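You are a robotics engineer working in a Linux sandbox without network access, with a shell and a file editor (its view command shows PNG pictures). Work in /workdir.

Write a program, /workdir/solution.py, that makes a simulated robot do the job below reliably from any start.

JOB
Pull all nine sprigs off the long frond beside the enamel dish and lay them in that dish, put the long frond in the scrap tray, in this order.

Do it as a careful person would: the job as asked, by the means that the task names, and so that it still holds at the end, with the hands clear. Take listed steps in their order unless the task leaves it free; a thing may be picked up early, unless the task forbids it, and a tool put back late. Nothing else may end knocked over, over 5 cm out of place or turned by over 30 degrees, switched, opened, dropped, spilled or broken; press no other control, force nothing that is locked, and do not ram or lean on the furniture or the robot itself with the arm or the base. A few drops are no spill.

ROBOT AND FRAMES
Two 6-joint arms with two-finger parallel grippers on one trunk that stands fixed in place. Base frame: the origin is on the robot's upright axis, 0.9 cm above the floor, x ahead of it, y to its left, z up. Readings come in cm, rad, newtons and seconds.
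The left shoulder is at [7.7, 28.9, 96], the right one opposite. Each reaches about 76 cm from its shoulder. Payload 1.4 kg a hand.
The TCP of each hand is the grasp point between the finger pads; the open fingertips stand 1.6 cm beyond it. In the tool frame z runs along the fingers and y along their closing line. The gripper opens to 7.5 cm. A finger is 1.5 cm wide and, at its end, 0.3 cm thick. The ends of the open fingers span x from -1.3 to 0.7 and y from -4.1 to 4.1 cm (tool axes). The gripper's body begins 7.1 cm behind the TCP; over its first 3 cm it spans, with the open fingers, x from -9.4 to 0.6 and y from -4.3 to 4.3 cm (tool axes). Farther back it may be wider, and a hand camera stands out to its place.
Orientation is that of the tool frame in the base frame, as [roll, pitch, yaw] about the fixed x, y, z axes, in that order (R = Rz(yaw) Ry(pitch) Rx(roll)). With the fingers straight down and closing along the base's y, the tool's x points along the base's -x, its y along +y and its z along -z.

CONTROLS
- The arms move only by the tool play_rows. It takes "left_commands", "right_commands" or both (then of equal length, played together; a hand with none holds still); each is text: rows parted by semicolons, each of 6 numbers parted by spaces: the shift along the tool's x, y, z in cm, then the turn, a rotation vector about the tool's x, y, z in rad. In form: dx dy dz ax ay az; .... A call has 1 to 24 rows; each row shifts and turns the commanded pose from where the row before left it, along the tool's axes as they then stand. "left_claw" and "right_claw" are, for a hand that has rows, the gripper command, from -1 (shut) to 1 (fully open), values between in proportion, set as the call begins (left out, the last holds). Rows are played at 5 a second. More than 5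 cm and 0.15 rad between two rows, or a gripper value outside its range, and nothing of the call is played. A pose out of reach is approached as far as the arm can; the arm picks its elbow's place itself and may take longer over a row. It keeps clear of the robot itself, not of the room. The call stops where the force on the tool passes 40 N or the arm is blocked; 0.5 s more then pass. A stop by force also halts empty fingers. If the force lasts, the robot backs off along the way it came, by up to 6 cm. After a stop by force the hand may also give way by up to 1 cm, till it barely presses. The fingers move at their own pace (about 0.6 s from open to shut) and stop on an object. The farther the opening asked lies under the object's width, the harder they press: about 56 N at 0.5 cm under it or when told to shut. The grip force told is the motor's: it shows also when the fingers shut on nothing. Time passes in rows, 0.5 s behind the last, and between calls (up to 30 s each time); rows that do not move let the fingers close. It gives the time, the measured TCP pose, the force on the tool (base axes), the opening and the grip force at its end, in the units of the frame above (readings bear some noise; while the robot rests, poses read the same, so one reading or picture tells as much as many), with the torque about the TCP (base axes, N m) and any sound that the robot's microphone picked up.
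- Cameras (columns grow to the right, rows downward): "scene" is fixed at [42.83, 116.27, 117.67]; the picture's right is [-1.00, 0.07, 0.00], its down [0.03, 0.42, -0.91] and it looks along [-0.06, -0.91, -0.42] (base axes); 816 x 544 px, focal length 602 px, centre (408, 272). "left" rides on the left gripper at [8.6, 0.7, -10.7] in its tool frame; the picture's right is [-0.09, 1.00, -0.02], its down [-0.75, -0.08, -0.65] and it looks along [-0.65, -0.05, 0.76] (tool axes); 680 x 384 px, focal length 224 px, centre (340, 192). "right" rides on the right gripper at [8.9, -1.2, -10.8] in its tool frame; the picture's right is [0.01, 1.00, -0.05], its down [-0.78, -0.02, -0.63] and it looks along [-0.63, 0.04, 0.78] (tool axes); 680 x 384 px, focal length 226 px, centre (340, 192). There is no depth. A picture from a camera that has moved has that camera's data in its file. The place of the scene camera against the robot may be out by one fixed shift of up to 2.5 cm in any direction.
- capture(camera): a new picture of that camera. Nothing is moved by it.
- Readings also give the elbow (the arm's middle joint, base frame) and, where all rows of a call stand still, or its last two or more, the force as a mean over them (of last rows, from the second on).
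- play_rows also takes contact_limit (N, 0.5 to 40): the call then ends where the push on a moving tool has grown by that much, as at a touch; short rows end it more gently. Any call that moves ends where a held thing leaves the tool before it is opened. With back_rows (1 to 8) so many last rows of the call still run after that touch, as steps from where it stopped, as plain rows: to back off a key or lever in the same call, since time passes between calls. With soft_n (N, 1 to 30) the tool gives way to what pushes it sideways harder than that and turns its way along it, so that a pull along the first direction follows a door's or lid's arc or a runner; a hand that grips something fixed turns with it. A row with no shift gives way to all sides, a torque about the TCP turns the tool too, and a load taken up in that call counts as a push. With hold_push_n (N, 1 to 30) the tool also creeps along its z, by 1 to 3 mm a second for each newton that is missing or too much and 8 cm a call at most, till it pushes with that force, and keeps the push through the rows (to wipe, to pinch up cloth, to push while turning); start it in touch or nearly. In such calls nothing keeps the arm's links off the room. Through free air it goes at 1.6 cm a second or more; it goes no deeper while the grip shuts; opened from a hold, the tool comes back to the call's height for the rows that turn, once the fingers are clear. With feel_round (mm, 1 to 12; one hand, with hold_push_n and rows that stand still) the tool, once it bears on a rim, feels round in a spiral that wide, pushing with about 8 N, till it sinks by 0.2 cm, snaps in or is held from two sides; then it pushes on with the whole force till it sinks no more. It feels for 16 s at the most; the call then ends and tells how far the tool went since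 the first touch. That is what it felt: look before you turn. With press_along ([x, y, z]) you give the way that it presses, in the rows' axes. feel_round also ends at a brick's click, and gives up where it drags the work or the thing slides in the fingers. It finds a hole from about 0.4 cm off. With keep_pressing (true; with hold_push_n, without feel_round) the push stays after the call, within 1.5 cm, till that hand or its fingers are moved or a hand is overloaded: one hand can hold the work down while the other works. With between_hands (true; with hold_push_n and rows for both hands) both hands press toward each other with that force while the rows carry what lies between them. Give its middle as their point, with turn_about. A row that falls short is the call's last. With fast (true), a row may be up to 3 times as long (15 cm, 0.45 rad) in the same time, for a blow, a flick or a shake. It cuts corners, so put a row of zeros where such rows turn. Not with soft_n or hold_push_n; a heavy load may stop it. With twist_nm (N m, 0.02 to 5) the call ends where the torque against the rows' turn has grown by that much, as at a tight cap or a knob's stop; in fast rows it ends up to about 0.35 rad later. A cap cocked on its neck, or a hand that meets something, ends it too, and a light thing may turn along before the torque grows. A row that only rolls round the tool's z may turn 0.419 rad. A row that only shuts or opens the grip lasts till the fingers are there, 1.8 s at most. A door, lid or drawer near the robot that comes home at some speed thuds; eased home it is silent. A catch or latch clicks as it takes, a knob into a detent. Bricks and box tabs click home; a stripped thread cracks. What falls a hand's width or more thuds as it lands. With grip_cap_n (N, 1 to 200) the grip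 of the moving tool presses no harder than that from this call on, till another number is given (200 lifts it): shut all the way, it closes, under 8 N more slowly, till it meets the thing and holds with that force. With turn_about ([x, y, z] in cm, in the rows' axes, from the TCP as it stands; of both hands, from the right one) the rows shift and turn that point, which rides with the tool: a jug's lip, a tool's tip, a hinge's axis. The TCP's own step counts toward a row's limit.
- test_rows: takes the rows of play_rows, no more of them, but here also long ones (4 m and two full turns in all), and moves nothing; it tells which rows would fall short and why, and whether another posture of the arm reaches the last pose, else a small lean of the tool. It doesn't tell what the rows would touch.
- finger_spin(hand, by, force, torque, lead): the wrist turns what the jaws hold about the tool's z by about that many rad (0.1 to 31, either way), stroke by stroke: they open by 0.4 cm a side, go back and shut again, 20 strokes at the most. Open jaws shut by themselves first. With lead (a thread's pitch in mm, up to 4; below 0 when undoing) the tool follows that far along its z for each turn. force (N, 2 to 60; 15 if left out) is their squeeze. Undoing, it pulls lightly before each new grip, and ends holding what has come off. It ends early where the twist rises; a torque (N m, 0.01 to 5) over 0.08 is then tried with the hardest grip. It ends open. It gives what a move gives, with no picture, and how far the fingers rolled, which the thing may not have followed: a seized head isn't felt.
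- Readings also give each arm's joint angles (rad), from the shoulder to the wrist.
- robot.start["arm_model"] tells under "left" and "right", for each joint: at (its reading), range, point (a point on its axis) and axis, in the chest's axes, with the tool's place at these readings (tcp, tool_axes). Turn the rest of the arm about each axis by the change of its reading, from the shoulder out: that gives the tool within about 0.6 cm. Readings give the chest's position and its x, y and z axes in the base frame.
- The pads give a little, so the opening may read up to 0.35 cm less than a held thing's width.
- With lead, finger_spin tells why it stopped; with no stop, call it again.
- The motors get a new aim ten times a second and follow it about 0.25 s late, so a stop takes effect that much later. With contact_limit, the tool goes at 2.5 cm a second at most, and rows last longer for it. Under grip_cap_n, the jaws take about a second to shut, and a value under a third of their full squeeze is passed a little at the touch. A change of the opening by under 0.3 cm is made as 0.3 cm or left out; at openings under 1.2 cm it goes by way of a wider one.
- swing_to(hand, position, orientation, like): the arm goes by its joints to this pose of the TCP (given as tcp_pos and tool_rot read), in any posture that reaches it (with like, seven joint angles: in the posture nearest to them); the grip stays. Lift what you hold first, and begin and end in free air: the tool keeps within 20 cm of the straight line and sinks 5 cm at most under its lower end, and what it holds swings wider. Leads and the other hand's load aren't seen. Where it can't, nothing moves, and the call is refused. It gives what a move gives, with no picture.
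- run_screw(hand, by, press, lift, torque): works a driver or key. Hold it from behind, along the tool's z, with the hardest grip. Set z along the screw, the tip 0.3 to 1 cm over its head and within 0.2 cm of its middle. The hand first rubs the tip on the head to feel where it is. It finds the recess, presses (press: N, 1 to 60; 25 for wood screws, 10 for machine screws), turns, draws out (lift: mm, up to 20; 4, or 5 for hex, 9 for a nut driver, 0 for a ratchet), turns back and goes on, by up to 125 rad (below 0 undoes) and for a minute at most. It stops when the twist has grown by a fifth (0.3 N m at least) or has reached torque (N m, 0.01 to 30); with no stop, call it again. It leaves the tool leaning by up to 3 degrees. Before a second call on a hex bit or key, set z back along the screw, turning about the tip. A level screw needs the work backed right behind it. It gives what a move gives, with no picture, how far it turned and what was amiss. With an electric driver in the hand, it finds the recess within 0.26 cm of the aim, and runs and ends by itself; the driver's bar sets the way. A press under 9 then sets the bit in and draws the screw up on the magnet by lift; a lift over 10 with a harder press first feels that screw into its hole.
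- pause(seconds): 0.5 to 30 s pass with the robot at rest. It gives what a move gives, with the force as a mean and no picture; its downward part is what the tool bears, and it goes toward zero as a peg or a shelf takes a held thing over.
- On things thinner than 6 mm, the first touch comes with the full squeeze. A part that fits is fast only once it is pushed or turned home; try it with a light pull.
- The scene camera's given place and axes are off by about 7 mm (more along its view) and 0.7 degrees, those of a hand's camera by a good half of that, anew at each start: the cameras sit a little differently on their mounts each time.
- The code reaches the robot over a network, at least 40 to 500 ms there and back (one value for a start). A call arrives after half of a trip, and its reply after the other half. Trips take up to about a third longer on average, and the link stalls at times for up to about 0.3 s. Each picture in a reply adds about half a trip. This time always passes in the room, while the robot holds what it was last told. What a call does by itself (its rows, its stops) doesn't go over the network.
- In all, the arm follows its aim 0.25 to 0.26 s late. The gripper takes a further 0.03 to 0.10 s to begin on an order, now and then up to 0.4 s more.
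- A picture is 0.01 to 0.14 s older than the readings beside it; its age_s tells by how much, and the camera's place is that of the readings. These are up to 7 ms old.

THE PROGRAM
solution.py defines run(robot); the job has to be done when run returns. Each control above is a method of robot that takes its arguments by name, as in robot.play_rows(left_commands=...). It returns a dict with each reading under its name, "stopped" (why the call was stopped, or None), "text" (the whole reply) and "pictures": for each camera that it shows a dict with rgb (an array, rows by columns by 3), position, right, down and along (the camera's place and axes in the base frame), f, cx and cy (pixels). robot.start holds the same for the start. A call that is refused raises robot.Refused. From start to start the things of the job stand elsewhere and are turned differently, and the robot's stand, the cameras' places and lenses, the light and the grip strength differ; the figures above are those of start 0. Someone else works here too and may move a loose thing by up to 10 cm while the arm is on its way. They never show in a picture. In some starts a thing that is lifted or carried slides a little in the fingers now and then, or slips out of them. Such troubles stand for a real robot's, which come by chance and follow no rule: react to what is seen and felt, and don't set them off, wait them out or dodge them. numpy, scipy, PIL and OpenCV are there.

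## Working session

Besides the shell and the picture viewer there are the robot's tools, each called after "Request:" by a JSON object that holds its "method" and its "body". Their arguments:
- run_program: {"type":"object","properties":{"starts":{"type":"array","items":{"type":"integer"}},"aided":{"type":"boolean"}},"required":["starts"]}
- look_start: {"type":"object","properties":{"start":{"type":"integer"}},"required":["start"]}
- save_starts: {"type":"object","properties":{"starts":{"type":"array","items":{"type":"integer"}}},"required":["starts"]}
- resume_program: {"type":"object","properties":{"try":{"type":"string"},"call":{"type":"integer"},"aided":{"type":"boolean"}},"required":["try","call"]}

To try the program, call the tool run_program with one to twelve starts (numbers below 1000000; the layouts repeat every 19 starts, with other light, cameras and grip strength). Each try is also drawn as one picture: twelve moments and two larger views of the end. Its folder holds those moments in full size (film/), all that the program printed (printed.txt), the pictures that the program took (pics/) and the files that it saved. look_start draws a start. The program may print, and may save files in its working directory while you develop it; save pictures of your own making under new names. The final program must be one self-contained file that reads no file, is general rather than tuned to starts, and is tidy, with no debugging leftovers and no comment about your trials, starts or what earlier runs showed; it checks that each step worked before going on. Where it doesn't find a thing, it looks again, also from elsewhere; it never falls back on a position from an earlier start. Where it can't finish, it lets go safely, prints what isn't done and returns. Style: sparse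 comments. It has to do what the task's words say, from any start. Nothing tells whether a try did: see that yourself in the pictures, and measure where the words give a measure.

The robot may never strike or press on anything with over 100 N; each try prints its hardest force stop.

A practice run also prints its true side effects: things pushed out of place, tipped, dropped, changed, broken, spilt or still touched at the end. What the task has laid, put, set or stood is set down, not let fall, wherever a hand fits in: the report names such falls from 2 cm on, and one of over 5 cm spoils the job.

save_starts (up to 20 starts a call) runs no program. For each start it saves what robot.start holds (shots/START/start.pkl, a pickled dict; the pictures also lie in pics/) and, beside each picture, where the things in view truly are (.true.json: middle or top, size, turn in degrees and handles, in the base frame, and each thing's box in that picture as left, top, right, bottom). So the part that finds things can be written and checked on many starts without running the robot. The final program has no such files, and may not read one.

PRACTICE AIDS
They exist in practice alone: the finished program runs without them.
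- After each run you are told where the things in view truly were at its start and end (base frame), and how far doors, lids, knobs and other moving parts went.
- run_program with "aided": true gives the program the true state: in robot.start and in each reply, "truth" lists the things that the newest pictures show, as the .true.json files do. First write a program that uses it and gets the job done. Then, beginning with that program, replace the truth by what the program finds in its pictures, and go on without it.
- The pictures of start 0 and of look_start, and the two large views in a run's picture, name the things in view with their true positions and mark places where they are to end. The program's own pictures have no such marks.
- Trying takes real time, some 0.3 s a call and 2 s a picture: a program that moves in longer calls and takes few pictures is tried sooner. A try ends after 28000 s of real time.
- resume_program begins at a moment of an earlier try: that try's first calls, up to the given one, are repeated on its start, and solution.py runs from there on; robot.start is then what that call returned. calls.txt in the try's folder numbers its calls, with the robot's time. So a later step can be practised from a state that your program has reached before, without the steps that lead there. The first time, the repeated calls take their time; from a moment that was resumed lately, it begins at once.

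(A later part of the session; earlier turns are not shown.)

```bash
cd /workdir; cat parts/p6*
```

```text
# ---------------------------------------------------------------- the job

SPRIG_PULL = 2.4
# How far the frond may be from its expected pose: along, across, up; roll, pitch, yaw.
SLIGHT_DOUBT = np.array([0.8, 0.8, 0.5, 0.05, 0.03, 0.04])
WIDE_DOUBT = np.array([2.0, 2.0, 2.0, 0.15, 0.1, 0.1])
# Which of these a picture of the bare stem can tell.
FROM_ABOVE, FROM_BEHIND, FROM_ASIDE = np.maximum([[1, 1, 0, 0, 0, 1], [0, 1, 0, 0, 0, 1], [1, 1, 0, 0, 1, 0]], 0.02)
MOST_STEPS, MOST_SETBACKS_IN_A_ROW, MOST_TRIES, MOST_SEARCHES = 70, 5, 3, 6


class Job:
    def __init__(self, robot):
        self.left, self.right = Arm(robot, "left"), Arm(robot, "right")
        self.left.other, self.right.other = self.right, self.left
        self.site = Site()
        self.dish, self.tray = self.site.dish, self.site.tray
        self.frond = self.holder = self.placing = self.seat = self.load = None
        self.attached, self.tried_grasps = list(range(len(SPRIG_ROOTS))), []
        self.tries, self.times_missed = np.zeros((2, len(SPRIG_ROOTS)))
        self.laid = self.setbacks = self.searches = 0
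        self.located = self.gathered = False

    @property
    def bench(self):
        return self.dish.pose.p[2]

    @property
    def frond_pose(self):
        """While a hand holds the frond, its placing is kept in that hand's frame."""
        return self.holder.pose @ self.placing if self.holder else self.placing

    @property
    def scrapped(self):
        if self.holder or not (self.gathered and self.located):
            return False
        ends = (self.tray.pose.inverse @ self.placing)(STEM_ENDS)
        return self.tray.edge_distance(ends).max() < 0 and ends[:, 2].max() < self.tray.height / 2

    def set_frond(self, pose, holder):
        self.holder, self.placing = holder, holder.pose.inverse @ pose if holder else pose

    def check_hold(self):
        if self.holder and self.holder.empty:
            self.set_frond(self.holder.last_full @ self.placing, None)
            raise Setback("the frond slipped out of the hand")

    # ---- finding things

    def find_dish(self):
        arm, heights = self.left, (71, 73, 75, 77, 79)
        pose = None if self.setbacks else self.dish.find(arm.look(), heights)
        for y in (10, 35, -10):
            pose = pose or self.dish.find(arm.look_at([45, y, 75], 0, 36), heights)
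        if pose is None:
            raise Setback("the dish wasn't found")
        views = arm.calibrate([arm.look_at(pose.p, yaw, height + 2 * self.setbacks)
                               for yaw, height in ((-0.7, 26), (0, 30), (0.5, 26))])
        poses = [self.dish.find(view, heights) for view in views]
        if None in poses:
            raise Setback("the dish wasn't seen from every side")
        skew, self.dish.pose = wrist_skew(views, poses)
        arm.skew = arm.skew + skew
        self.dish.bench = self.tray.bench = self.bench
        note("dish", truth_error(self.dish.pose, name="enamel dish"))  #dbg

    def find_tray(self):
        arm, height = self.left, 30 + 2 * self.setbacks
        for beyond in (41, 52, 30):
            self.tray.pose = self.tray.find(arm.look_at(self.dish.pose.p + [0, beyond, 0], 0, height + 3), [self.bench])
            if self.tray.pose and self.tray.follow(arm.look_at(self.tray.pose.p, self.tray.pose.yaw - np.pi / 2, height)):
                note("tray", truth_error(self.tray.pose, name="scrap tray"))  #dbg
                return
        self.tray.pose = None
        raise Setback("the scrap tray wasn't found")

    def search_frond(self, near):
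        """Rough pose of the lying frond, and the arm that looks at it."""
        for aside in (0, -13, 13, -30, 30):
            spot = lifted(near[:2] + [0, aside], self.bench)
            arm = self.left if spot[1] > 0 and self.frond else self.right
            if abs(arm.other.pose.p[1] - spot[1]) < 35:
                arm.other.park(self.bench + 20)
            view = arm.look_at(spot, 0, 30 + 2 * self.setbacks, 0.4)
            if self.frond:
                self.follow_nearer_vessel(view)
            self.dish.mark_clutter(view)
            rough = spot_frond(view, spot, self.attached, self.placing and self.placing.yaw)
            if rough:
                return rough, arm
        raise Setback("the frond wasn't found")

    def learn_frond(self):
        rough, arm = self.search_frond(self.dish.pose.p - [0, 40, 0])
        middle = rough([18, 0, 0])
        rough = spot_frond(arm.look_at(middle, rough.yaw - 1.0, 28), middle, self.attached)
        if rough is None:
            raise Setback("the frond wasn't found")
        stations = ((0, (5, 16, 26, 36)), (-np.pi / 2, (31, 13)), (-np.pi, (35, 25, 15, 4)))
        views = [arm.look_at(rough([along, 0, 0]), rough.yaw + turn, 20, 0.4)
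                 for turn, places in stations for along in places]
        self.frond = Frond(arm.calibrate(views), rough)
        arm.skew = arm.skew + self.frond.skew
        self.set_frond(self.frond.pose, None)
        self.located = True
        row = self.tray.pose.p - middle
        self.site.strip = Pose.level(self.dish.pose.p, np.arctan2(row[1], row[0]))
        self.site.near_end = self.site.strip.inverse(self.frond.pose.p)[0]
        note("learnt", truth_error(self.frond.pose))  #dbg

    def locate_frond(self):
        self.placing, arm = self.search_frond(self.placing(STEM_MIDDLE))
        view = arm.look_at(self.placing(STEM_MIDDLE), self.placing.yaw % np.pi - np.pi / 2, 26)
        self.follow_nearer_vessel(view)
        for _ in range(2):
            if self.attached:
                self.sight_frond(view, WIDE_DOUBT)
            else:
                self.sight_stem(view, WIDE_DOUBT * FROM_ABOVE)
                self.placing = self.site.resting_pose(self.placing)
        self.located = True
        note("located", truth_error(self.placing), "in tray frame", (self.tray.pose.inverse @ self.placing)([[0, 0, 0], [33, 0, 0]]).ravel(), "tray", truth_error(self.tray.pose, name="scrap tray"))  #dbg

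    def sight(self, view, doubt, guesses, least_fit):
        """Bring the frond's pose up to date from a picture; guesses are lists of the sprigs that it may have."""
        self.check_hold()
        about = self.placing.inverse(FINGERTIP) if self.holder else STEM_MIDDLE
        for sprigs in guesses:
            pose, fit = self.frond.track(view, self.frond_pose, sprigs, about, doubt)
            note("    sight", fit, "x", self.frond.last[0][:3], np.degrees(self.frond.last[0][3:]).round(1), truth_error(pose), "tilt", np.degrees(pose.R[2, :2]).round(1))  #dbg
            if fit > least_fit:
                return self.set_frond(pose, self.holder)
        raise Setback("the frond isn't where it was expected")

    def sight_stem(self, view, doubt):
        self.dish.mark_clutter(view)
        self.sight(view, doubt, [[]], 0.55)

    def sight_frond(self, view, doubt=SLIGHT_DOUBT, least_fit=0.6):
        self.dish.mark_clutter(view)
        guesses = [self.attached] + [self.sprigs_seen(view)] * bool(self.holder)
        self.sight(view, doubt * (1 if guesses[-1] else FROM_ABOVE), guesses, least_fit)
        seen = self.sprigs_seen(view)
        self.times_missed += 1
        self.times_missed[seen] = 0
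        popped_unasked = self.left.pops + len(self.attached) > len(SPRIG_ROOTS)
        in_doubt = [sprig for sprig in self.attached if self.times_missed[sprig] < 3 and not popped_unasked]
        if seen != self.attached: note("ATTACHED", self.attached, "->", seen, in_doubt, self.frond.leafiness(view, self.frond_pose))  #dbg
        self.attached = sorted({*seen, *in_doubt})

    def sprigs_seen(self, view):
        return [sprig for sprig, leafy in enumerate(self.frond.leafiness(view, self.frond_pose))
                if (not leafy < 0.1 if sprig in self.attached else leafy > 0.25 and self.tries[sprig] < MOST_TRIES)]

    def follow_nearer_vessel(self, view):
        min(self.dish, self.tray, key=lambda vessel: np.linalg.norm(vessel.pose.p - view.tool.p)).follow(view)

    def follow_dish(self, arm, view):
        """Keep up with the dish; if it has gone from the picture, look from higher up."""
        if not self.dish.follow(view):
            for aside in (0, 12, -12):
                if self.dish.follow(arm.look_at(self.dish.pose.p + [0, aside, 0], 0, 28)):
                    raise Setback("the dish was moved")
            raise Setback("the dish wasn't found")

    def follow_tray(self, view):
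        view.count_as_hand(self.frond_pose(self.frond.outline([]) - STEM_RADIUS * UP), 0.7)
        return self.tray.follow(view)

    def survey(self):
        """Draw the frond back, and look over it and the dish from above."""
        self.draw_back()
        view = self.left.look_at(self.dish.pose([-15, 1, 0]), self.site.strip.yaw - 1.7, 33, 0.44)
        self.follow_dish(self.left, view)
        self.dish.take_stock(view)
        self.check_hold()
        try:
            self.sight_frond(view)
        except Setback:
            if self.setbacks < 1 and self.attached:
                self.sight_frond(self.holder.look(), WIDE_DOUBT)
                self.sight_frond(view)
            elif len(self.attached) > 2:
                raise
        return view

    # ---- handling the frond

    def line_up(self, arm, grasp, above, within):
        """Bring the hand to a height over a grasp on the frond, by its own camera."""
        goal = (self.frond_pose @ grasp.tool).shifted(above * UP)
        # A lying frond may have been pushed along, so that one pair of sprigs passes for the next.
        least_fit = 0.86 - 0.04 * self.setbacks if self.attached and not self.holder else 0.6
        for allowed in within * np.linspace(1, 2, 5):
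            arm.settle(goal, within=0.68 * within)
            if arm is self.left and grasp.width < 1:
                self.sight_stem(arm.look(), SLIGHT_DOUBT * FROM_BEHIND)
            else:
                self.sight_frond(arm.look(), least_fit=least_fit)
            goal = (self.frond_pose @ grasp.tool).shifted(above * UP)
            miss = goal.inverse(arm.pose(FINGERTIP)) - FINGERTIP
            note("   line_up", above, miss, np.degrees(rotvec(goal.R.T @ arm.pose.R)).round(1))  #dbg
            if abs(miss[1]) < allowed and np.linalg.norm(miss) < 2.5 * allowed:
                return goal
        raise Setback(f"the {arm.side} hand didn't come into line")

    def close_in(self, arm, grasp, above=0.0):
        expected = self.frond_pose(grasp.tips)
        goal = self.line_up(arm, grasp, APPROACH_HEIGHT - above, 0.6)
        droop = (expected - self.frond_pose(grasp.tips))[2]
        if self.holder and droop > 0.6:
            self.holder.shift(droop * UP)
            goal = self.line_up(arm, grasp, APPROACH_HEIGHT, 0.6)
        arm.settle(goal, within=0.2, tries=2)
        self.line_up(arm, grasp, above, 0.15)

    def grip_stem(self, arm):
        pose = self.frond_pose
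        if not 0.1 < arm.grip(FIRST_STEM_GRIP) < 1.0:
            raise Setback(f"the {arm.side} hand missed the stem")
        note("   width", arm.opening)  #dbg
        return pose

    def pick_up_frond(self):
        pose, self.located = self.frond_pose, False
        options = [(grasp.cost + 10, self.right, grasp) for grasp in butt_grasps()]
        if not self.attached:
            options += [(grasp.cost + 5 * (not self.site.is_clear((pose @ grasp.tool).shifted(UP), grasp.opening)),
                         self.left, grasp) for grasp in middle_grasps() if self.left.slack(pose @ grasp.tool) > 0
                        and self.site.plan_scrapping(self.left, grasp.tool)]
        options = [(cost, arm, grasp) for cost, arm, grasp in options if arm.slack((pose @ grasp.tool).shifted(2 * UP)) > 0.03]
        if not options:
            raise Setback("the frond is out of reach")
        _, arm, grasp = min(options, key=lambda option: option[0])
        note("pick", arm.side, grasp.tips, grasp.tool.R[:, 2])  #dbg
        if np.linalg.norm(arm.other.pose.p - pose(grasp.tips)) < 45:
            arm.other.park(self.bench + 20)
        arm.move((pose @ grasp.tool).shifted(6 * UP))
        arm.open(grasp.opening)
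        self.close_in(arm, grasp, 0.4)
        arm.touch_down((self.frond_pose @ grasp.tool).p[2] - 0.6)
        self.set_frond(self.grip_stem(arm), arm)
        self.seat = grasp.tool
        tip_up = -0.03 * bool(self.attached) * pose.R[:, 1]
        arm.move(arm.aim.turned(tip_up, arm.aim(FINGERTIP)).shifted(1.5 * UP), 3)
        arm.grip(STEM_GRIP)
        arm.shift(max(self.bench + CARRY_HEIGHT - self.frond_pose(grasp.tips * [1, 0, 0])[2], 0) * UP)
        self.sight_frond(arm.look())

    def carry_frond(self, pose):
        """Level the frond at the new height where it is, then take it there; going ahead, its tip is kept high."""
        now, hold = self.frond_pose, self.placing.inverse
        level = Pose.level(lifted(now.p[:2], pose.p[2]), now.yaw)
        if now([[0, 0, 0], [STEM_LENGTH, 8, 0], [STEM_LENGTH, -8, 0]])[:, 2].min() < pose.p[2] - 0.7:
            self.holder.settle(level @ hold, within=0.3, tries=2)
        if now.inverse(pose.p)[0] > 2:
            raised = Pose(0.6 * UP, rot([0, -0.06, 0])) @ hold
            self.holder.move(pose @ raised, 12, [level @ raised] * 2)
        self.holder.settle(pose @ hold, 12, within=0.3, tries=2)

    def draw_back(self, through=None):
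        """Take the frond away from the dish; given a spot, the stem keeps running through that."""
        if self.holder is not self.right:
            return
        now, hold = self.frond_pose, self.placing.inverse
        spots = [self.dish.pose([-17, 0, 0])] + [through] * (through is not None)
        rest = self.site.plan_rest(self.holder, hold, spots)
        if through is not None:
            way = [Pose.level(butt, np.arctan2(*(through - butt)[1::-1])) @ hold
                   if np.linalg.norm(through - butt) < STEM_LENGTH + 6 else rest @ hold
                   for butt in np.linspace(now.p, rest.p, 11)[1:]]
            self.holder.move(way[-1], 12, [tool for tool in way if np.linalg.norm(tool.p - way[-1].p) > 1])
        elif np.linalg.norm(rest.p - now.p) > 4:
            self.carry_frond(rest)

    def plan_meeting(self, grasps, pull=None):
        return self.site.plan_meeting(self.holder, self.placing, self.seat, grasps, self.frond.outline(self.attached), pull)

    def meet(self, pose, grasp):
        """Bring the frond to a pose and the free hand over the grasp; who makes room goes first."""
        arm = self.holder.other
        note("MEET", arm.side, self.attached[-1:], "cost", grasp.cost, "at", self.dish.pose.inverse(pose(grasp.tips)), np.degrees(pose.yaw), "tips", grasp.tips, np.degrees(hand_yaw(grasp.tool)), grasp.tool.R[2, :2], "w", grasp.width, grasp.opening)  #dbg
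        nearing = ((pose @ self.placing.inverse).p - self.holder.pose.p) @ (arm.pose.p - self.holder.pose.p) > 0
        tool = pose @ grasp.tool
        over_tip = None
        if arm is self.left and grasp.width < 1:
< truncated lines 288-290 >
....yaw - np.pi / 2, arm.bearing(beside) + 1.4), 0.6)
        if not nearing:
            self.carry_frond(pose)
        arm.settle(tool.shifted(7 * UP), 16, within=1.0, tries=1)
        arm.open(grasp.opening)
        if nearing:
            self.carry_frond(pose)
        if over_tip:
            self.sight_stem(arm.look(), WIDE_DOUBT * FROM_ASIDE)
            # Coming from the same side to the look and to the grasp takes up the joints' play alike.
            arm.move(over_tip, via=[over_tip.shifted(4 * pose.R[:, 0])])
            self.sight_stem(arm.look(), WIDE_DOUBT * FROM_ABOVE)
        self.close_in(arm, grasp)

    def hand_over(self, grasps):
        giver, taker = self.holder, self.holder.other
        plan = self.plan_meeting(grasps)
        if plan is None:
            raise Setback("the hands can't meet on the stem")
        _, pose, grasp = plan
        self.meet(pose, grasp)
        if self.setbacks:
            taker.shift(-0.7 * min(self.setbacks, 2) * UP)
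        pose = self.grip_stem(taker)
        taker.grip(STEM_GRIP)
        self.set_frond(pose, taker)
        self.seat = grasp.tool
        giver.open(3)
        giver.shift(8 * np.sign((giver.pose.p - taker.pose.p) @ pose.R[:, 0]) * pose.R[:, 0] + 7 * UP, 8)

    def take_butt_back(self):
        self.hand_over(air_grasps([2.1], (-0.85, -0.7)))

    # ---- sprigs

    def pluck(self):
        self.survey()
        if not self.attached:
            return
        arm, sprig = self.left, self.attached[-1]
        hull, others = self.frond.hulls[sprig], self.frond.outline(self.attached[:-1])
        points = np.vstack([self.frond.leaves[sprig], lifted(SPRIG_ROOTS[sprig], STEM_RADIUS)])
        grasps = edge_grasps(points, SPRIG_DIRECTIONS[sprig], others,
                             (0.25, 0.4, 0.55), (0, -0.15, 0.15, -0.3, 0.3), (0, 0.2, 0.4, 0.8))
        for grasp, tried in itertools.product(grasps, self.tried_grasps):
            grasp.cost += 1.5 * grasp.resembles(tried)
        plan = self.plan_meeting(grasps, SPRIG_PULL * SPRIG_DIRECTIONS[sprig])
        note("plan", sprig, plan and plan[0])  #dbg
        steep_hold = self.seat.R[0, 2] < 0.6
        if sprig < 6 and (plan is None or steep_hold and plan[0] > (3.5 if sprig < 4 else 13)):
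            bare = max(self.frond.hulls[i][:, 0].max() for i in self.attached) + 5
            return self.hand_over(air_grasps([min(bare + more, STEM_LENGTH - 1.5) for more in (0, 3, 6, 9)], (0.3, 0.5)))
        if plan is None:
            raise Setback("the hands can't meet at the next sprig")
        _, pose, grasp = plan
        self.tried_grasps.append(grasp)
        self.meet(pose, grasp)
        if sprig not in self.attached:
            raise Setback("the next sprig is no longer on the frond")
        outward = self.frond_pose.R @ SPRIG_DIRECTIONS[sprig]
        away = squared(arm.aim).shifted(SPRIG_PULL * outward)
        self.pull_off(sprig, grasp, outward)
        self.load = arm, grasp, hull
        arm.move(away, 6, [Pose(lifted(away.p[:2], arm.aim.p[2]), arm.aim.R)])
        self.tries[sprig] = MOST_TRIES
        self.draw_back(self.frond_pose(grasp.tips * [1, -0.4, 0]))

    def pull_off(self, sprig, grasp, outward):
        """Pinch the sprig, and bend it up and toward the frond's tip; if it doesn't pop off, draw the hands apart."""
        arm, pops = self.left, self.left.pops
        self.tries[sprig] += 1
        along, across, _ = self.frond_pose.R.T
        ahead, side = heading(hand_yaw(arm.aim)), SPRIG_DIRECTIONS[sprig, 1]
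        roll = 0.2 * ahead * np.sign(np.cross(ahead, UP) @ (along + across / 2))
        tipward, swing, none = 1.7 * abs(side) * along, -0.1 * side * UP, np.zeros(3)
        pulls = [(arm, none, roll), (arm, UP, none), (arm, none, -1.6 * roll), (arm, tipward - UP / 2, 0.6 * roll + swing),
                 (arm, tipward, swing), (arm, 3 * outward, none)] + [(self.holder, -1.5 * outward, none)] * 4
        done = 0  #dbg
        held = arm.take_sprig(grasp.width)
        width = arm.opening  #dbg
        for puller, pull, turn in pulls:
            if arm.pops > pops or not held or arm.pushing or self.holder.pushing:
                break
            straight = puller.aim.shifted(pull)
            turned = straight.turned(turn, straight(PAD))
            with contextlib.suppress(Setback):
                puller.move(turned if puller.slack(turned) > 0.02 else straight, 3)
            held = arm.pinch(SLACK_GRIP if arm.pops > pops else SPRIG_GRIP)
            done += 1  #dbg
        note("   PULL", sprig, round(np.degrees(hand_yaw(grasp.tool))), round(float(grasp.width), 1), locals().get("width"), arm.opening, done, arm.pops - pops)  #dbg
        if arm.pops > pops or (arm.opening < NARROWEST_SPRIG and self.tries[sprig] > 1):
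            self.attached.remove(sprig)
        if arm.pops == pops or not held:
            arm.open(grasp.opening)
            raise Setback("no sprig came away in the fingers")

    def lay(self):
        arm, grasp, hull = self.load

        def check_load():
            if not arm.pinch(SLACK_GRIP):
                self.load = None
                raise Setback("a sprig slipped out of the hand")

        check_load()
        self.draw_back()
        if self.holder is None:
            arm.other.park(self.bench + 20)
        place = self.site.plan_laying(arm, grasp, hull)
        if place is None:
            raise Setback("no place in the dish is within reach")
        note("  LAY", place(FINGERTIP), np.degrees(hand_yaw(self.dish.pose @ place)), place.R[2, 2])  #dbg
        planned = self.dish.pose @ place
        if self.dish.edge_distance(self.dish.pose.inverse(arm.pose.p)) > -3.5:
            arm.settle(hovering(squared(arm.aim), self.bench + CROSSING_HEIGHT), within=0.5, tries=1)
            arm.move(hovering(planned, self.bench + CROSSING_HEIGHT), 12)
        arm.settle(hovering(planned, self.bench + HOVER_HEIGHT), 12, within=0.6)
        self.follow_dish(arm, arm.look())
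        tool = self.dish.pose @ place
        if np.linalg.norm(tool.p - planned.p) > 2.5:
            raise Setback("the dish was moved")
        arm.settle(hovering(tool, self.bench + HOVER_HEIGHT), within=0.35, tries=2)
        arm.shift((tool.p[2] - max(arm.aim.p[2], arm.pose.p[2])) * UP)
        check_load()
        note("   release", arm.pose.p - tool.p, arm.opening)  #dbg
        self.load = None
        self.laid += 1
        arm.open(max(arm.opening, grasp.width) + RELEASE)
        arm.move(hovering(arm.aim, self.bench + CROSSING_HEIGHT), 5)
        arm.open(FULL_OPENING)
        arm.shift(4 * UP, 8)

    def gather(self):
        """Look for a sprig that has come to lie outside the dish, and pick it up."""
        if self.holder is self.left:
            self.bring_stem()
        arm = self.holder.other
        if arm is self.left:
            view = self.survey()
            if arm.pops < len(SPRIG_ROOTS) and not self.setbacks:
                self.sight_frond(self.holder.look())
        else:
            view = arm.look_at(self.dish.pose.p, 0, 28, 0.42)
            self.follow_dish(arm, view)
        if self.attached:
            return
        leaves = self.site.stray_leaves(view, self.dish.pose([0 if arm is self.left else -11, 0, 0]), 21)
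        for along in (-26, -46):
            if leaves is None and self.laid < len(SPRIG_ROOTS):
                spot = self.site.strip([along, 0, 0])
                view = arm.look_at(spot, 0, 28, 0.42) if arm is self.right else view
                leaves = self.site.stray_leaves(view, spot, 18)
        self.searches += 1
        if leaves is not None and self.searches < MOST_SEARCHES:
            if self.pick_up_sprig(arm, leaves):
                return
            if arm is self.left:
                return self.take_stem_over()
        if leaves is not None:
            print("Not done: a sprig outside the dish couldn't be picked up.")
        self.gathered = True

    def pick_up_sprig(self, arm, leaves):
        """False if the arm can't reach it."""
        bench = Pose(self.bench * UP)
        rim = bench.inverse(self.dish.pose(self.dish.edge))
        facing = np.arctan2(*(self.dish.pose.p - leaves.mean(0))[1::-1])
        grasp = None
        for height in (10, 4.5, 4.5):
            view = arm.look() if grasp else arm.look_at(leaves.mean(0), facing, 24, 0.2)
            seen = self.site.stray_leaves(view, leaves.mean(0) * [1, 1, 0] + bench.p, 4)
            if seen is None and grasp is None:
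                raise Setback("a loose sprig went out of sight")
            if seen is not None and (grasp is None or len(seen) > 0.75 * len(leaves)):
                leaves = seen
            points = bench.inverse(leaves)
            grasps = edge_grasps(points, UP, rim, (0, 0.25, 0.5), (0, -0.15, 0.15), (0, 0.5, 1.0))
            grasps = grasps or edge_grasps(points, UP, rim[:0], (0.25, 0.5), [0], [0])
            note("STRAY", arm.side, self.dish.pose.inverse(leaves.mean(0)), len(leaves), len(grasps))  #dbg
            grasps.sort(key=lambda way: way.cost + (3 * np.abs(way.tool.R - grasp.tool.R).max() if grasp
                                                    else -np.cos(hand_yaw(way.tool) - facing)))
            grasp = next((way for way in grasps if arm.slack(bench @ way.tool) > 0.06
                          and self.site.is_clear((bench @ way.tool).shifted(3 * UP), way.opening)), None)
            if grasp is None:
                return False
            arm.open(grasp.opening)
            arm.settle((bench @ grasp.tool).shifted(height * UP), 12, within=0.3)
        tool = bench @ grasp.tool
        on_rim = self.dish.edge_distance(self.dish.pose.inverse(tool.p)) < 2.5
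        arm.settle(tool.shifted((3.5 if on_rim else 1.2) * UP), within=0.3, tries=1)
        arm.touch_down(tool.p[2])
        if not arm.take_sprig(grasp.width + 0.4):
            raise Setback("the fingers shut on no sprig")
        self.load = arm, grasp, convex(leaves[:, :2])
        self.laid -= self.laid == len(SPRIG_ROOTS)
        arm.move(hovering(arm.aim, self.bench + CROSSING_HEIGHT), 6)
        return True

    # ---- the stem

    def take_stem_over(self):
        if self.setbacks > 1:
            self.survey()
        grasps = air_grasps(STEM_LENGTH / 2 + np.arange(0, 10, 3), (0.3, 0.15, 0.45))
        self.hand_over([grasp for grasp in grasps if self.site.plan_scrapping(self.left, grasp.tool)])

    def bring_stem(self):
        """Carry the stem to where the camera sees the tray's near end; gives the tool's pose in the tray."""
        arm, hold, strip = self.left, self.placing.inverse, self.site.strip
        place = self.site.plan_scrapping(arm, hold)
        if place is None:
            raise Setback("the scrap tray is out of reach")
        self.right.park(self.bench + 20)
        short = (self.tray.pose @ place).shifted(strip.R @ [-14, 0, 4.6])
        if np.linalg.norm(short.p - arm.pose.p) > 3:
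            arm.settle(Pose(lifted(arm.pose.p[:2], short.p[2]), arm.aim.R), within=0.4, tries=2)
        for along, yaw in ((-6, -np.pi / 2), (6, -0.5)):
            turning = strip @ Pose.level([along, 5, 0], yaw) @ upright(hold)
            if hand_yaw(turning) - hand_yaw(arm.pose) > 0.3 and strip.inverse(arm.pose.p)[0] < along:
                arm.move(Pose(lifted(turning.p[:2], short.p[2] + 0.4), turning.R), 12)
        arm.settle(short, 10, within=0.6, tries=1)
        self.check_hold()
        return place

    def scrap_stem(self):
        arm, place = self.left, self.bring_stem()
        planned = self.tray.pose @ place
        if not self.follow_tray(arm.look()):
            spot = self.tray.pose([4 * self.setbacks - 6, 0, 0])
            if not self.follow_tray(arm.look_at(spot, self.tray.pose.yaw - 1.0, 34)):
                raise Setback("the scrap tray wasn't found")
            self.bring_stem()
        note("tray", truth_error(self.tray.pose, name="scrap tray"), "stem", truth_error(self.frond_pose))  #dbg
        tool = self.tray.pose @ place
        if np.linalg.norm(tool.p - planned.p) > 3:
            raise Setback("the scrap tray was moved")
        arm.settle(tool.shifted(4.6 * UP), 10, within=0.25)
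        arm.settle(tool.shifted(0.4 * UP), within=0.3, tries=1)
        arm.touch_down(tool.p[2] - 0.3)
        note("stem", truth_error(self.frond_pose))  #dbg
        self.check_hold()
        self.set_frond(self.frond_pose, None)
        arm.open(arm.opening + 0.45)
        arm.open(2.0)
        arm.shift(8 * UP, 8)

    # ---- the order of work

    def next_step(self):
        if self.frond is None:
            return self.learn_frond if self.tray.pose else self.find_tray if self.dish.pose else self.find_dish
        if self.load:
            return self.lay
        if self.holder is None:
            return self.pick_up_frond if self.located else self.locate_frond
        if self.attached:
            return self.pluck if self.holder is self.right else self.take_butt_back
        if not self.gathered:
            return self.gather
        return self.scrap_stem if self.holder is self.left else self.take_stem_over

    def back_off(self):
        for arm in (self.left, self.right):
            laden = self.load and self.load[0] is arm
            rise = self.bench + (6 if laden else 14) - arm.pose.p[2] if self.dish.pose else 0
            if arm is not self.holder and rise > 1:
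                if not laden:
                    arm.open(max(arm.opening + 0.5, 2.5))
                arm.shift(rise * UP, 8)

    def work(self):
        for _ in range(MOST_STEPS):
            try:
                self.check_hold()
                if self.setbacks:
                    self.back_off()
                note("==", self.next_step().__name__)  #dbg
                self.next_step()()
                self.setbacks = 0
            except Setback as setback:
                note("SETBACK", setback)  #dbg
                self.setbacks += 1
                if self.setbacks > MOST_SETBACKS_IN_A_ROW:
                    raise
            if self.scrapped:
                return
        raise Setback("too many steps had to be repeated")

    def let_go(self):
        """Set down whatever the hands hold, and take them clear."""
        self.back_off()
        with contextlib.suppress(Setback):
            self.draw_back()
        for arm in {self.holder, self.load and self.load[0]} - {None}:
            arm.shift(min(self.bench + 5.5 - arm.pose.p[2], 0) * UP)
            arm.touch_down(self.bench + 2)
            arm.open(arm.opening + 1.5)
        self.holder = self.load = None
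        self.back_off()


def run(robot):
    job = Job(robot)
    STATE["job"] = job  #dbg
    try:
        job.work()
    except (Setback, robot.Refused) as trouble:
        note("FAILED", trouble)  #dbg
        sprigs = "" if job.gathered else "not all sprigs are in the dish, and "
        print(f"Not done: {sprigs}the frond isn't in the scrap tray ({trouble}).")
        with contextlib.suppress(Setback, robot.Refused):
            job.let_go()
```

```bash
cd /workdir; cat parts/p5*
```

```text
# ---------------------------------------------------------------- planning

# Heights over the bench: of a held frond, and of fingertips that cross the dish's rim or stay inside it.
CARRY_HEIGHT, CROSSING_HEIGHT, HOVER_HEIGHT = 4.6, 4.3, 3.5
FINGER_THICKNESS, RELEASE, APPROACH_HEIGHT = 0.55, 1.6, 3.6


class Grasp:
    """A tool pose in the frame of the thing that it takes."""

    def __init__(self, tool, width, opening, cost):
        self.tool, self.width, self.opening, self.cost = tool, width, opening, cost
        self.tips = tool(FINGERTIP)

    def resembles(self, other):
        return np.linalg.norm(self.tips - other.tips) < 2 and np.abs(self.tool.R[:, 0] - other.tool.R[:, 0]).max() < 0.12


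def edge_grasps(points, outward, others, leans, side_leans, backs):
    """Ways to pinch a sprig where both pads meet its outline squarely, with the fingers clear of other points.

    backs are the distances by which the hand may keep short of the sprig's widest place. A hand that
    faces outward reaches deeper, since the sprig would tip out under the fingers' sloping edges.
    """
    edge, along = polygon_points(convex(points[:, :2])), np.arange(-4, 4, 0.1)
    ways, costs = [], []
    for yaw in np.radians(np.arange(-180, 180, 5)):
        frame = Pose.level(points.mean(0) * [1, 1, 0], yaw)
        own, outline, near = map(frame.inverse, (points, edge, others))
        cuts = np.abs(outline[:, 0] - along[:, None]) < 0.3
        chords = np.where(cuts, outline[:, 1], -9).max(1) - np.where(cuts, outline[:, 1], 9).min(1)
        sides, width = (own[:, 1].min(), own[:, 1].max()), np.ptp(own[:, 1])
        heights = [own[np.abs(own[:, 1] - side) < 0.3, 2].mean() for side in sides]
        widest = along[chords > chords.max() - 0.15]
        spot = np.array([widest.mean(), np.mean(sides), np.mean(heights)])
        ways.append((frame @ Pose(spot), near - lifted(spot[:2]), width, heights[1] - heights[0], np.ptp(widest)))
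        taper = np.abs(outline[outline[:, 0] > spot[0] + 2.5, 1:2] - sides).min(initial=0.25)
        costs.append(8 * (width - chords.max()) + 0.3 * width - 5 * taper)
    costs = ndimage.uniform_filter1d(costs, 5, mode="wrap")
    grasps = []
    for i, lean, side_lean, back in itertools.product(np.flatnonzero(costs < costs.min() + 2.5), leans, side_leans, backs):
        frame, near, width, step, flank = ways[i]
        ahead, aside, up = (near + [back, 0, 0]).T
        front = 1.25 + np.maximum(0.4 * up, 0.1 + 1.3 * lean) + 0.6 * np.maximum(-aside * side_lean, 0)
        abreast = (-ahead < 1.25 + min(0.4, 1.6 * lean) * up) & (ahead < front)
        beside = np.abs(aside[abreast]).min(initial=9) - width / 2
        gap = min((FULL_OPENING - width) / 2, 0.6 * (beside - FINGER_THICKNESS), 1.2)
        if gap > 0.45:
            uneven = abs(step - width * side_lean)
            deeper = (0.45 + uneven / 3) * (frame.R[:, 0] @ outward > 0)
            tool = hand_at(frame([-back, 0, -deeper]), frame.yaw, lean, side_lean, PAD)
            awkward = lean + 4 * lean ** 3 + 15 * side_lean ** 2 + 8 * (back / max(flank, 1)) ** 2 + 1.5 * uneven ** 2
            grasps.append(Grasp(tool, width, width + 2 * gap, costs[i] + 4 * (1.2 - gap) ** 2 + awkward))
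    least = min((grasp.cost for grasp in grasps), default=0)
    return [Grasp(grasp.tool, grasp.width, grasp.opening, 1.5 * (grasp.cost - least)) for grasp in grasps]


def stem_grasp(along, yaw, lean, side_lean, below, cost):
    """A grasp across the stem whose lowest finger corner comes that far below the stem."""
    tool = hand_at([along, 0, STEM_RADIUS], yaw, lean, side_lean)
    lowest = tool([[x, 0, FINGERTIP[2]] for x in (-1.3, 0.7)])[:, 2].min()
    down = unit(np.cross([1, 0, 0], tool.R[:, 1]))
    return Grasp(tool.shifted(-(lowest + below) * down / down[2]), 2 * STEM_RADIUS, 2.4, cost)


def butt_grasps():
    """Holds on a lying frond that keep the hand and its camera as far from the sprigs as they can."""
    return [stem_grasp(along, -np.pi, lean, side_lean, 0, lean + 2 * abs(side_lean) + 20 * side_lean ** 2 + 0.3 * along)
            for along in (2.1, 3.0) for lean in np.arange(-0.55, 0.61, 0.05)
            for side_lean in np.arange(-0.28, 0.29, 0.04)]


def air_grasps(places, leans):
    return [stem_grasp(along, -np.pi, lean, side_lean, 0.8, 0.3 * i + 0.5 * j + 2 * abs(side_lean))
            for i, along in enumerate(places) for j, lean in enumerate(leans) for side_lean in (0, 0.2, 0.4)]


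def middle_grasps():
    return [stem_grasp(STEM_LENGTH / 2 + off, yaw, lean, side_lean, 0, 0.2 * abs(off) - lean + 3 * abs(side_lean))
            for off, yaw, lean, side_lean
            in itertools.product((0, -4, 4, 8), (0, -np.pi), (0, 0.15, 0.3), (0, -0.13, 0.13, -0.26, 0.26))]


def upright(hold):
    """A hold about the stem's middle, with the hand facing along x and not leaning aside."""
    R = rot(np.pi * (hold.R[1, 1] < 0) * UP) @ rot([-np.arctan(hold.R[2, 1] / hold.R[1, 1]), 0, 0])
    return Pose(-R @ STEM_MIDDLE, R) @ hold


def backdrop(tool, z):
    """Spots at a height that the camera sees behind what the hand comes down on."""
    spots = tool(PAD) + plane_grid((-2, 2.1), (-2, 2.1), 0.5).reshape(-1, 3)
    rays = spots - (tool(CAMERA) + np.outer([0, APPROACH_HEIGHT], UP))[:, None]
    return (spots + rays * (z - spots[:, 2:]) / np.minimum(rays[..., 2:], -1)).reshape(-1, 3)


def carry_height(hold):
    """Height for a held frond at which the hand's body, too, stays well off the bench."""
    return max(CARRY_HEIGHT, 2.5 - hold(HandShape(0).points)[:, 2].min())


class Site:
    """The dish and the tray on a free strip of bench, which has tall things along its far side."""

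    def __init__(self):
        self.dish, self.tray = Dish(), Tray()
        self.strip = self.near_end = None

    def is_clear(self, tool, opening):
        shape = HandShape(opening)
        along, aside, up = self.strip.inverse(tool(shape.points)).T
        behind = (along > -25) & (aside < -np.interp(up, (4, 9), (14, 11))) & (up < 16)
        rims = np.vstack([vessel.pose(vessel.edge) for vessel in (self.dish, self.tray)])
        return up.min() > 0.3 and not behind.any() and shape.distance(tool, rims) > 0.4

    def wrist_room(self, arm, p, R):
        """How far the wrist's motor keeps from the tall things, with a wider berth once it has brushed one."""
        _, aside, up = self.strip.inverse(arm.chain.wrist_motor(p, R)).T
        return np.maximum(aside + 10.5, up - 19) - min(arm.brushes, 3)

    def plan_meeting(self, holder, in_hand, seat, grasps, outline, pull):
        """Where one arm should hold the frond for the other: (cost, frond's pose, grasp), or None.

        A sprig, which is to go by pull, comes over a free part of the dish if it can; the stem over bare bench.
        """
        hold, now, dish, taker = in_hand.inverse, holder.pose @ in_hand, self.dish, holder.other
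        corners = lifted(convex(outline[:, :2]))
        for_sprig = pull is not None
        local = plane_grid((-39, 2), (-9, 12.1), 1 / 1.5, carry_height(hold)).reshape(-1, 3)
        exposure = np.interp(dish.edge_distance(local), (-5, 0, 4, 25), (0, 5, 5.5, 9) if for_sprig else (3, 1.2, 0, 0))

        def stations(grasp):
            return [grasp.tool, squared(grasp.tool).shifted(pull)] if for_sprig else [grasp.tool]

        def crowding(grasp):
            holding, taking = HandShape(2 * STEM_RADIUS), HandShape(grasp.opening)
            apart = min(min(taking.distance(tool, seat(holding.points)), holding.distance(seat, tool(taking.points)))
                        for tool in stations(grasp) + [grasp.tool.shifted(up * UP) for up in (4, 7)])
            over = min(taking.distance(tool, outline[::4], taking.BEHIND_FINGERS) for tool in stations(grasp))
            tight = 1.5 * max(3 - apart, 0) ** 2 + max(2.5 - over, 0) ** 2 + 10 * max(1.3 - min(apart, over), 0)
            return grasp.cost + tight if min(apart, over) > 0.4 else np.inf

        best = (np.inf, None, None)
        for least, grasp in sorted(((crowding(grasp), grasp) for grasp in grasps), key=lambda item: item[0]):
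            hands = [(tool, grasp.opening) for tool in stations(grasp)] + [(hold, 1.0)]
            shut = [(tool, grasp.width - 0.5) for tool in stations(grasp)]
            fingers = np.vstack([finger_points(tool, opening) for tool, opening in shut + hands])
            behind = backdrop(grasp.tool, SPRIG_HEIGHT - CARRY_HEIGHT)
            options = []
            for yaw in self.strip.yaw + np.radians(np.arange(-54, 55, 6)) if least < best[0] else ():
                R = rot(yaw * UP)
                butts = dish.pose(local) - R @ (grasp.tips * [1, 1, 0])
                tips = dish.pose.inverse(butts[:, None] + fingers @ R.T)
                at_rim = np.abs(dish.edge_distance(tips)) < 2.2
                at_rim[:, -1] |= dish.edge_distance(tips[:, -1]) < 0
                rise = np.where(at_rim, CROSSING_HEIGHT - tips[..., 2], 0).max(1, initial=0)
                butts += np.outer(rise, UP)
                slack = np.minimum(holder.chain.slack(butts + R @ hold.p, R @ hold.R),
                                   taker.chain.slack(butts + R @ grasp.tool.p, R @ grasp.tool.R))
                berth = self.wrist_room(holder, butts + R @ hold.p, R @ hold.R)
                farthest = self.strip.inverse(butts[:, None] + corners @ R.T)[..., 1].min(1)
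                astray, brink = (self.strip.inverse(butts + R @ spot)[:, 1] for spot in (STEM_ENDS[1] / 3, grasp.tips))
                room, tip_room = (dish.room(dish.pose.inverse(butts + R @ spot)) for spot in (grasp.tips, STEM_ENDS[1]))
                clutter = np.clip(1.5 - dish.room(dish.pose.inverse(butts[:, None] + behind @ R.T)) / 2, 0, 1).mean(1)
                cost = (least + exposure + 1.5 * rise + np.maximum(4 - room, 0) + 12 * clutter
                        + np.maximum(2 * (brink - 5.5) if for_sprig else 0.7 * (3 - tip_room), 0)
                        + 0.03 * astray ** 2 + 1.5 * np.maximum(astray - 8, 0) + 10 * np.maximum(-berth, 0)
                        + 8 * np.maximum(0.3 - slack, 0) + 0.02 * np.linalg.norm(butts - now.p, axis=1)
                        + np.where((slack > 0.12) & (farthest > -13), 0, np.inf))
                options += [(cost[i], Pose(butts[i], R)) for i in np.argsort(cost)[:8] if cost[i] < best[0]]
            for cost, pose in sorted(options, key=lambda option: option[0]):
                if all(self.is_clear(pose @ tool, opening) for tool, opening in hands):
                    best = (cost, pose, grasp)
                    break
        return best if best[1] else None

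    def plan_laying(self, arm, grasp, hull):
        """Tool pose in the dish's frame for a held sprig: on free floor, filling the dish from its far end."""
        dish, centre, edge = self.dish, lifted(hull.mean(0)), polygon_points(hull, 1.0)
        hold = squared(grasp.tool).shifted(-centre)
        leaves = np.vstack([edge, (edge[::3] + centre) / 2]) - centre
        fingers = np.vstack([finger_points(hold, grasp.width + more) for more in (0, RELEASE)])
        spots = plane_grid((-10.2, 10.3), (-6, 6.1), 1 / 0.6).reshape(-1, 3)
        outward = heading(arm.bearing(dish.pose.p) - dish.pose.yaw - np.pi / 2)
        options = []
        for yaw in np.radians(np.arange(0, 360, 10)):
            points, tips = (spots[:, None] + part @ rot(yaw * UP).T for part in (leaves, fingers))
            inside = (dish.edge_distance(points).max(1) < -1.8) & (dish.edge_distance(tips).max(1) < -1.5)
            overlap = np.clip(1 - dish.room(points) / 0.5, 0, 1).mean(1)
            treading = np.clip(1.4 - dish.room(tips).min(1) / 0.6, 0, 1)
            packing = -spots[:, 0] - 0.5 * points[..., 0].min(1) - 0.25 * np.abs(spots[:, 1])
            for tilt in (0, 0.1, 0.2):
                R = rot(tilt * outward) @ rot(yaw * UP)
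                height = np.maximum(np.minimum(6 * overlap, 1.5) - (leaves @ R[2]).min(),
                                    1.2 * treading - (fingers @ R[2]).min())
                places = spots + R @ hold.p + np.outer(dish.floor + height, UP)
                slack = arm.chain.slack(dish.pose(places), dish.pose.R @ R @ hold.R)
                cost = packing + 120 * overlap + 6 * treading + 12 * tilt + np.where(inside & (slack > 0.1), 0, np.inf)
                options += [(cost[i], Pose(places[i], R @ hold.R))
                            for i in np.argsort(cost)[:20] if cost[i] < np.inf]
        tools = (tool for _, tool in sorted(options, key=lambda option: option[0]))
        return next((tool for tool in tools if self.is_clear(dish.pose @ tool, grasp.width + 1)), None)

    def plan_rest(self, arm, hold, spots):
        """Pose for a held frond over the strip: behind some spots, or as far back as can be reached."""
        along = self.strip.inverse(spots)[:, 0].min()
        for back, yaw in itertools.product(range(26, -24, -2), (0, -0.15, -0.3, -0.45)):
            pose = self.strip @ Pose.level([along - back, 1, carry_height(hold)], yaw) @ Pose([-14, 0, 0])
            if arm.slack(pose @ hold) > 0.08:
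                return pose
        raise Setback("the frond can't be drawn back from the dish")

    def plan_scrapping(self, arm, hold):
        """Tool pose in the tray's frame that lays a stem, held in that way, along the tray's middle."""
        # From a hand that leans aside, the stem slides down the lower finger.
        for roll in sorted(np.arange(-0.7, 0.71, 0.1), key=lambda roll: abs(abs(roll) - 0.3)):
            tool = Pose((self.tray.floor + STEM_RADIUS) * UP, rot([roll, 0, 0])) @ upright(hold)
            tool = tool.shifted(max(self.tray.floor + 0.3 - tool(FINGERTIP)[2], 0) * UP)
            if arm.slack(self.tray.pose @ tool) > 0.12 and self.is_clear(self.tray.pose @ tool, 1.0):
                return tool
        return None

    def resting_pose(self, pose):
        """How a bare stem comes to lie there on the bench, the dish and the tray."""
        along = np.linspace(-STEM_LENGTH / 2, STEM_LENGTH / 2, 67)
        middle = Pose.level(lifted(pose(STEM_MIDDLE)[:2], self.strip.p[2]), pose.yaw)
        support = np.zeros(len(along))
        for vessel, filling in ((self.dish, 1.5), (self.tray, 0)):
            distance = vessel.edge_distance((vessel.pose.inverse @ middle)(np.outer(along, [1, 0, 0])))
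            support += np.where(distance < -0.7, vessel.floor + filling, vessel.height * (distance < 0))
        height, slope = min(((support - slope * along).max(), slope) for slope in np.linspace(-0.25, 0.25, 51))
        return middle @ Pose(height * UP, rot([0, -slope, 0])) @ Pose([-STEM_LENGTH / 2, 0, 0])

    def stray_leaves(self, view, centre, radius):
        """Leaves of a single sprig that lies near a spot, outside the dish or on its rim; or None."""
        per_cm = 5
        grid = centre + plane_grid(*[(-radius - 10, radius + 10)] * 2, per_cm, SPRIG_HEIGHT / 2)
        along, aside, _ = np.moveaxis(self.strip.inverse(grid), -1, 0)
        leafy = np.nan_to_num(view.sample(view.unhidden(view.leaf), grid)) > 0.55
        leafy &= along > self.near_end + 4
        outside = np.float32(leafy & (self.dish.edge_distance(self.dish.pose.inverse(grid)) > 0)) / per_cm ** 2
        close, wide = (cv2.filter2D(outside, -1, disc(reach * per_cm)) for reach in (3, 10))
        likely = (close > 1) & (wide < 60) & (np.linalg.norm(grid - centre, axis=-1) < radius)
        likely &= (-11.5 < aside) & (aside < 20) & (unit(view.camera.p - grid)[..., 2] > 0.5)
        note("   strays?", close.max(), wide.max(), likely.any())  #dbg
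        if not likely.any():
            return None
        spot, points = grid[likely][blur(outside, 1.5 * per_cm)[likely].argmax()], grid[leafy]
        for reach in (3, 3.3, 3.6):
            leaves = points[np.linalg.norm(points - spot, axis=1) < reach]
            spot = leaves.mean(0)
        return leaves
```

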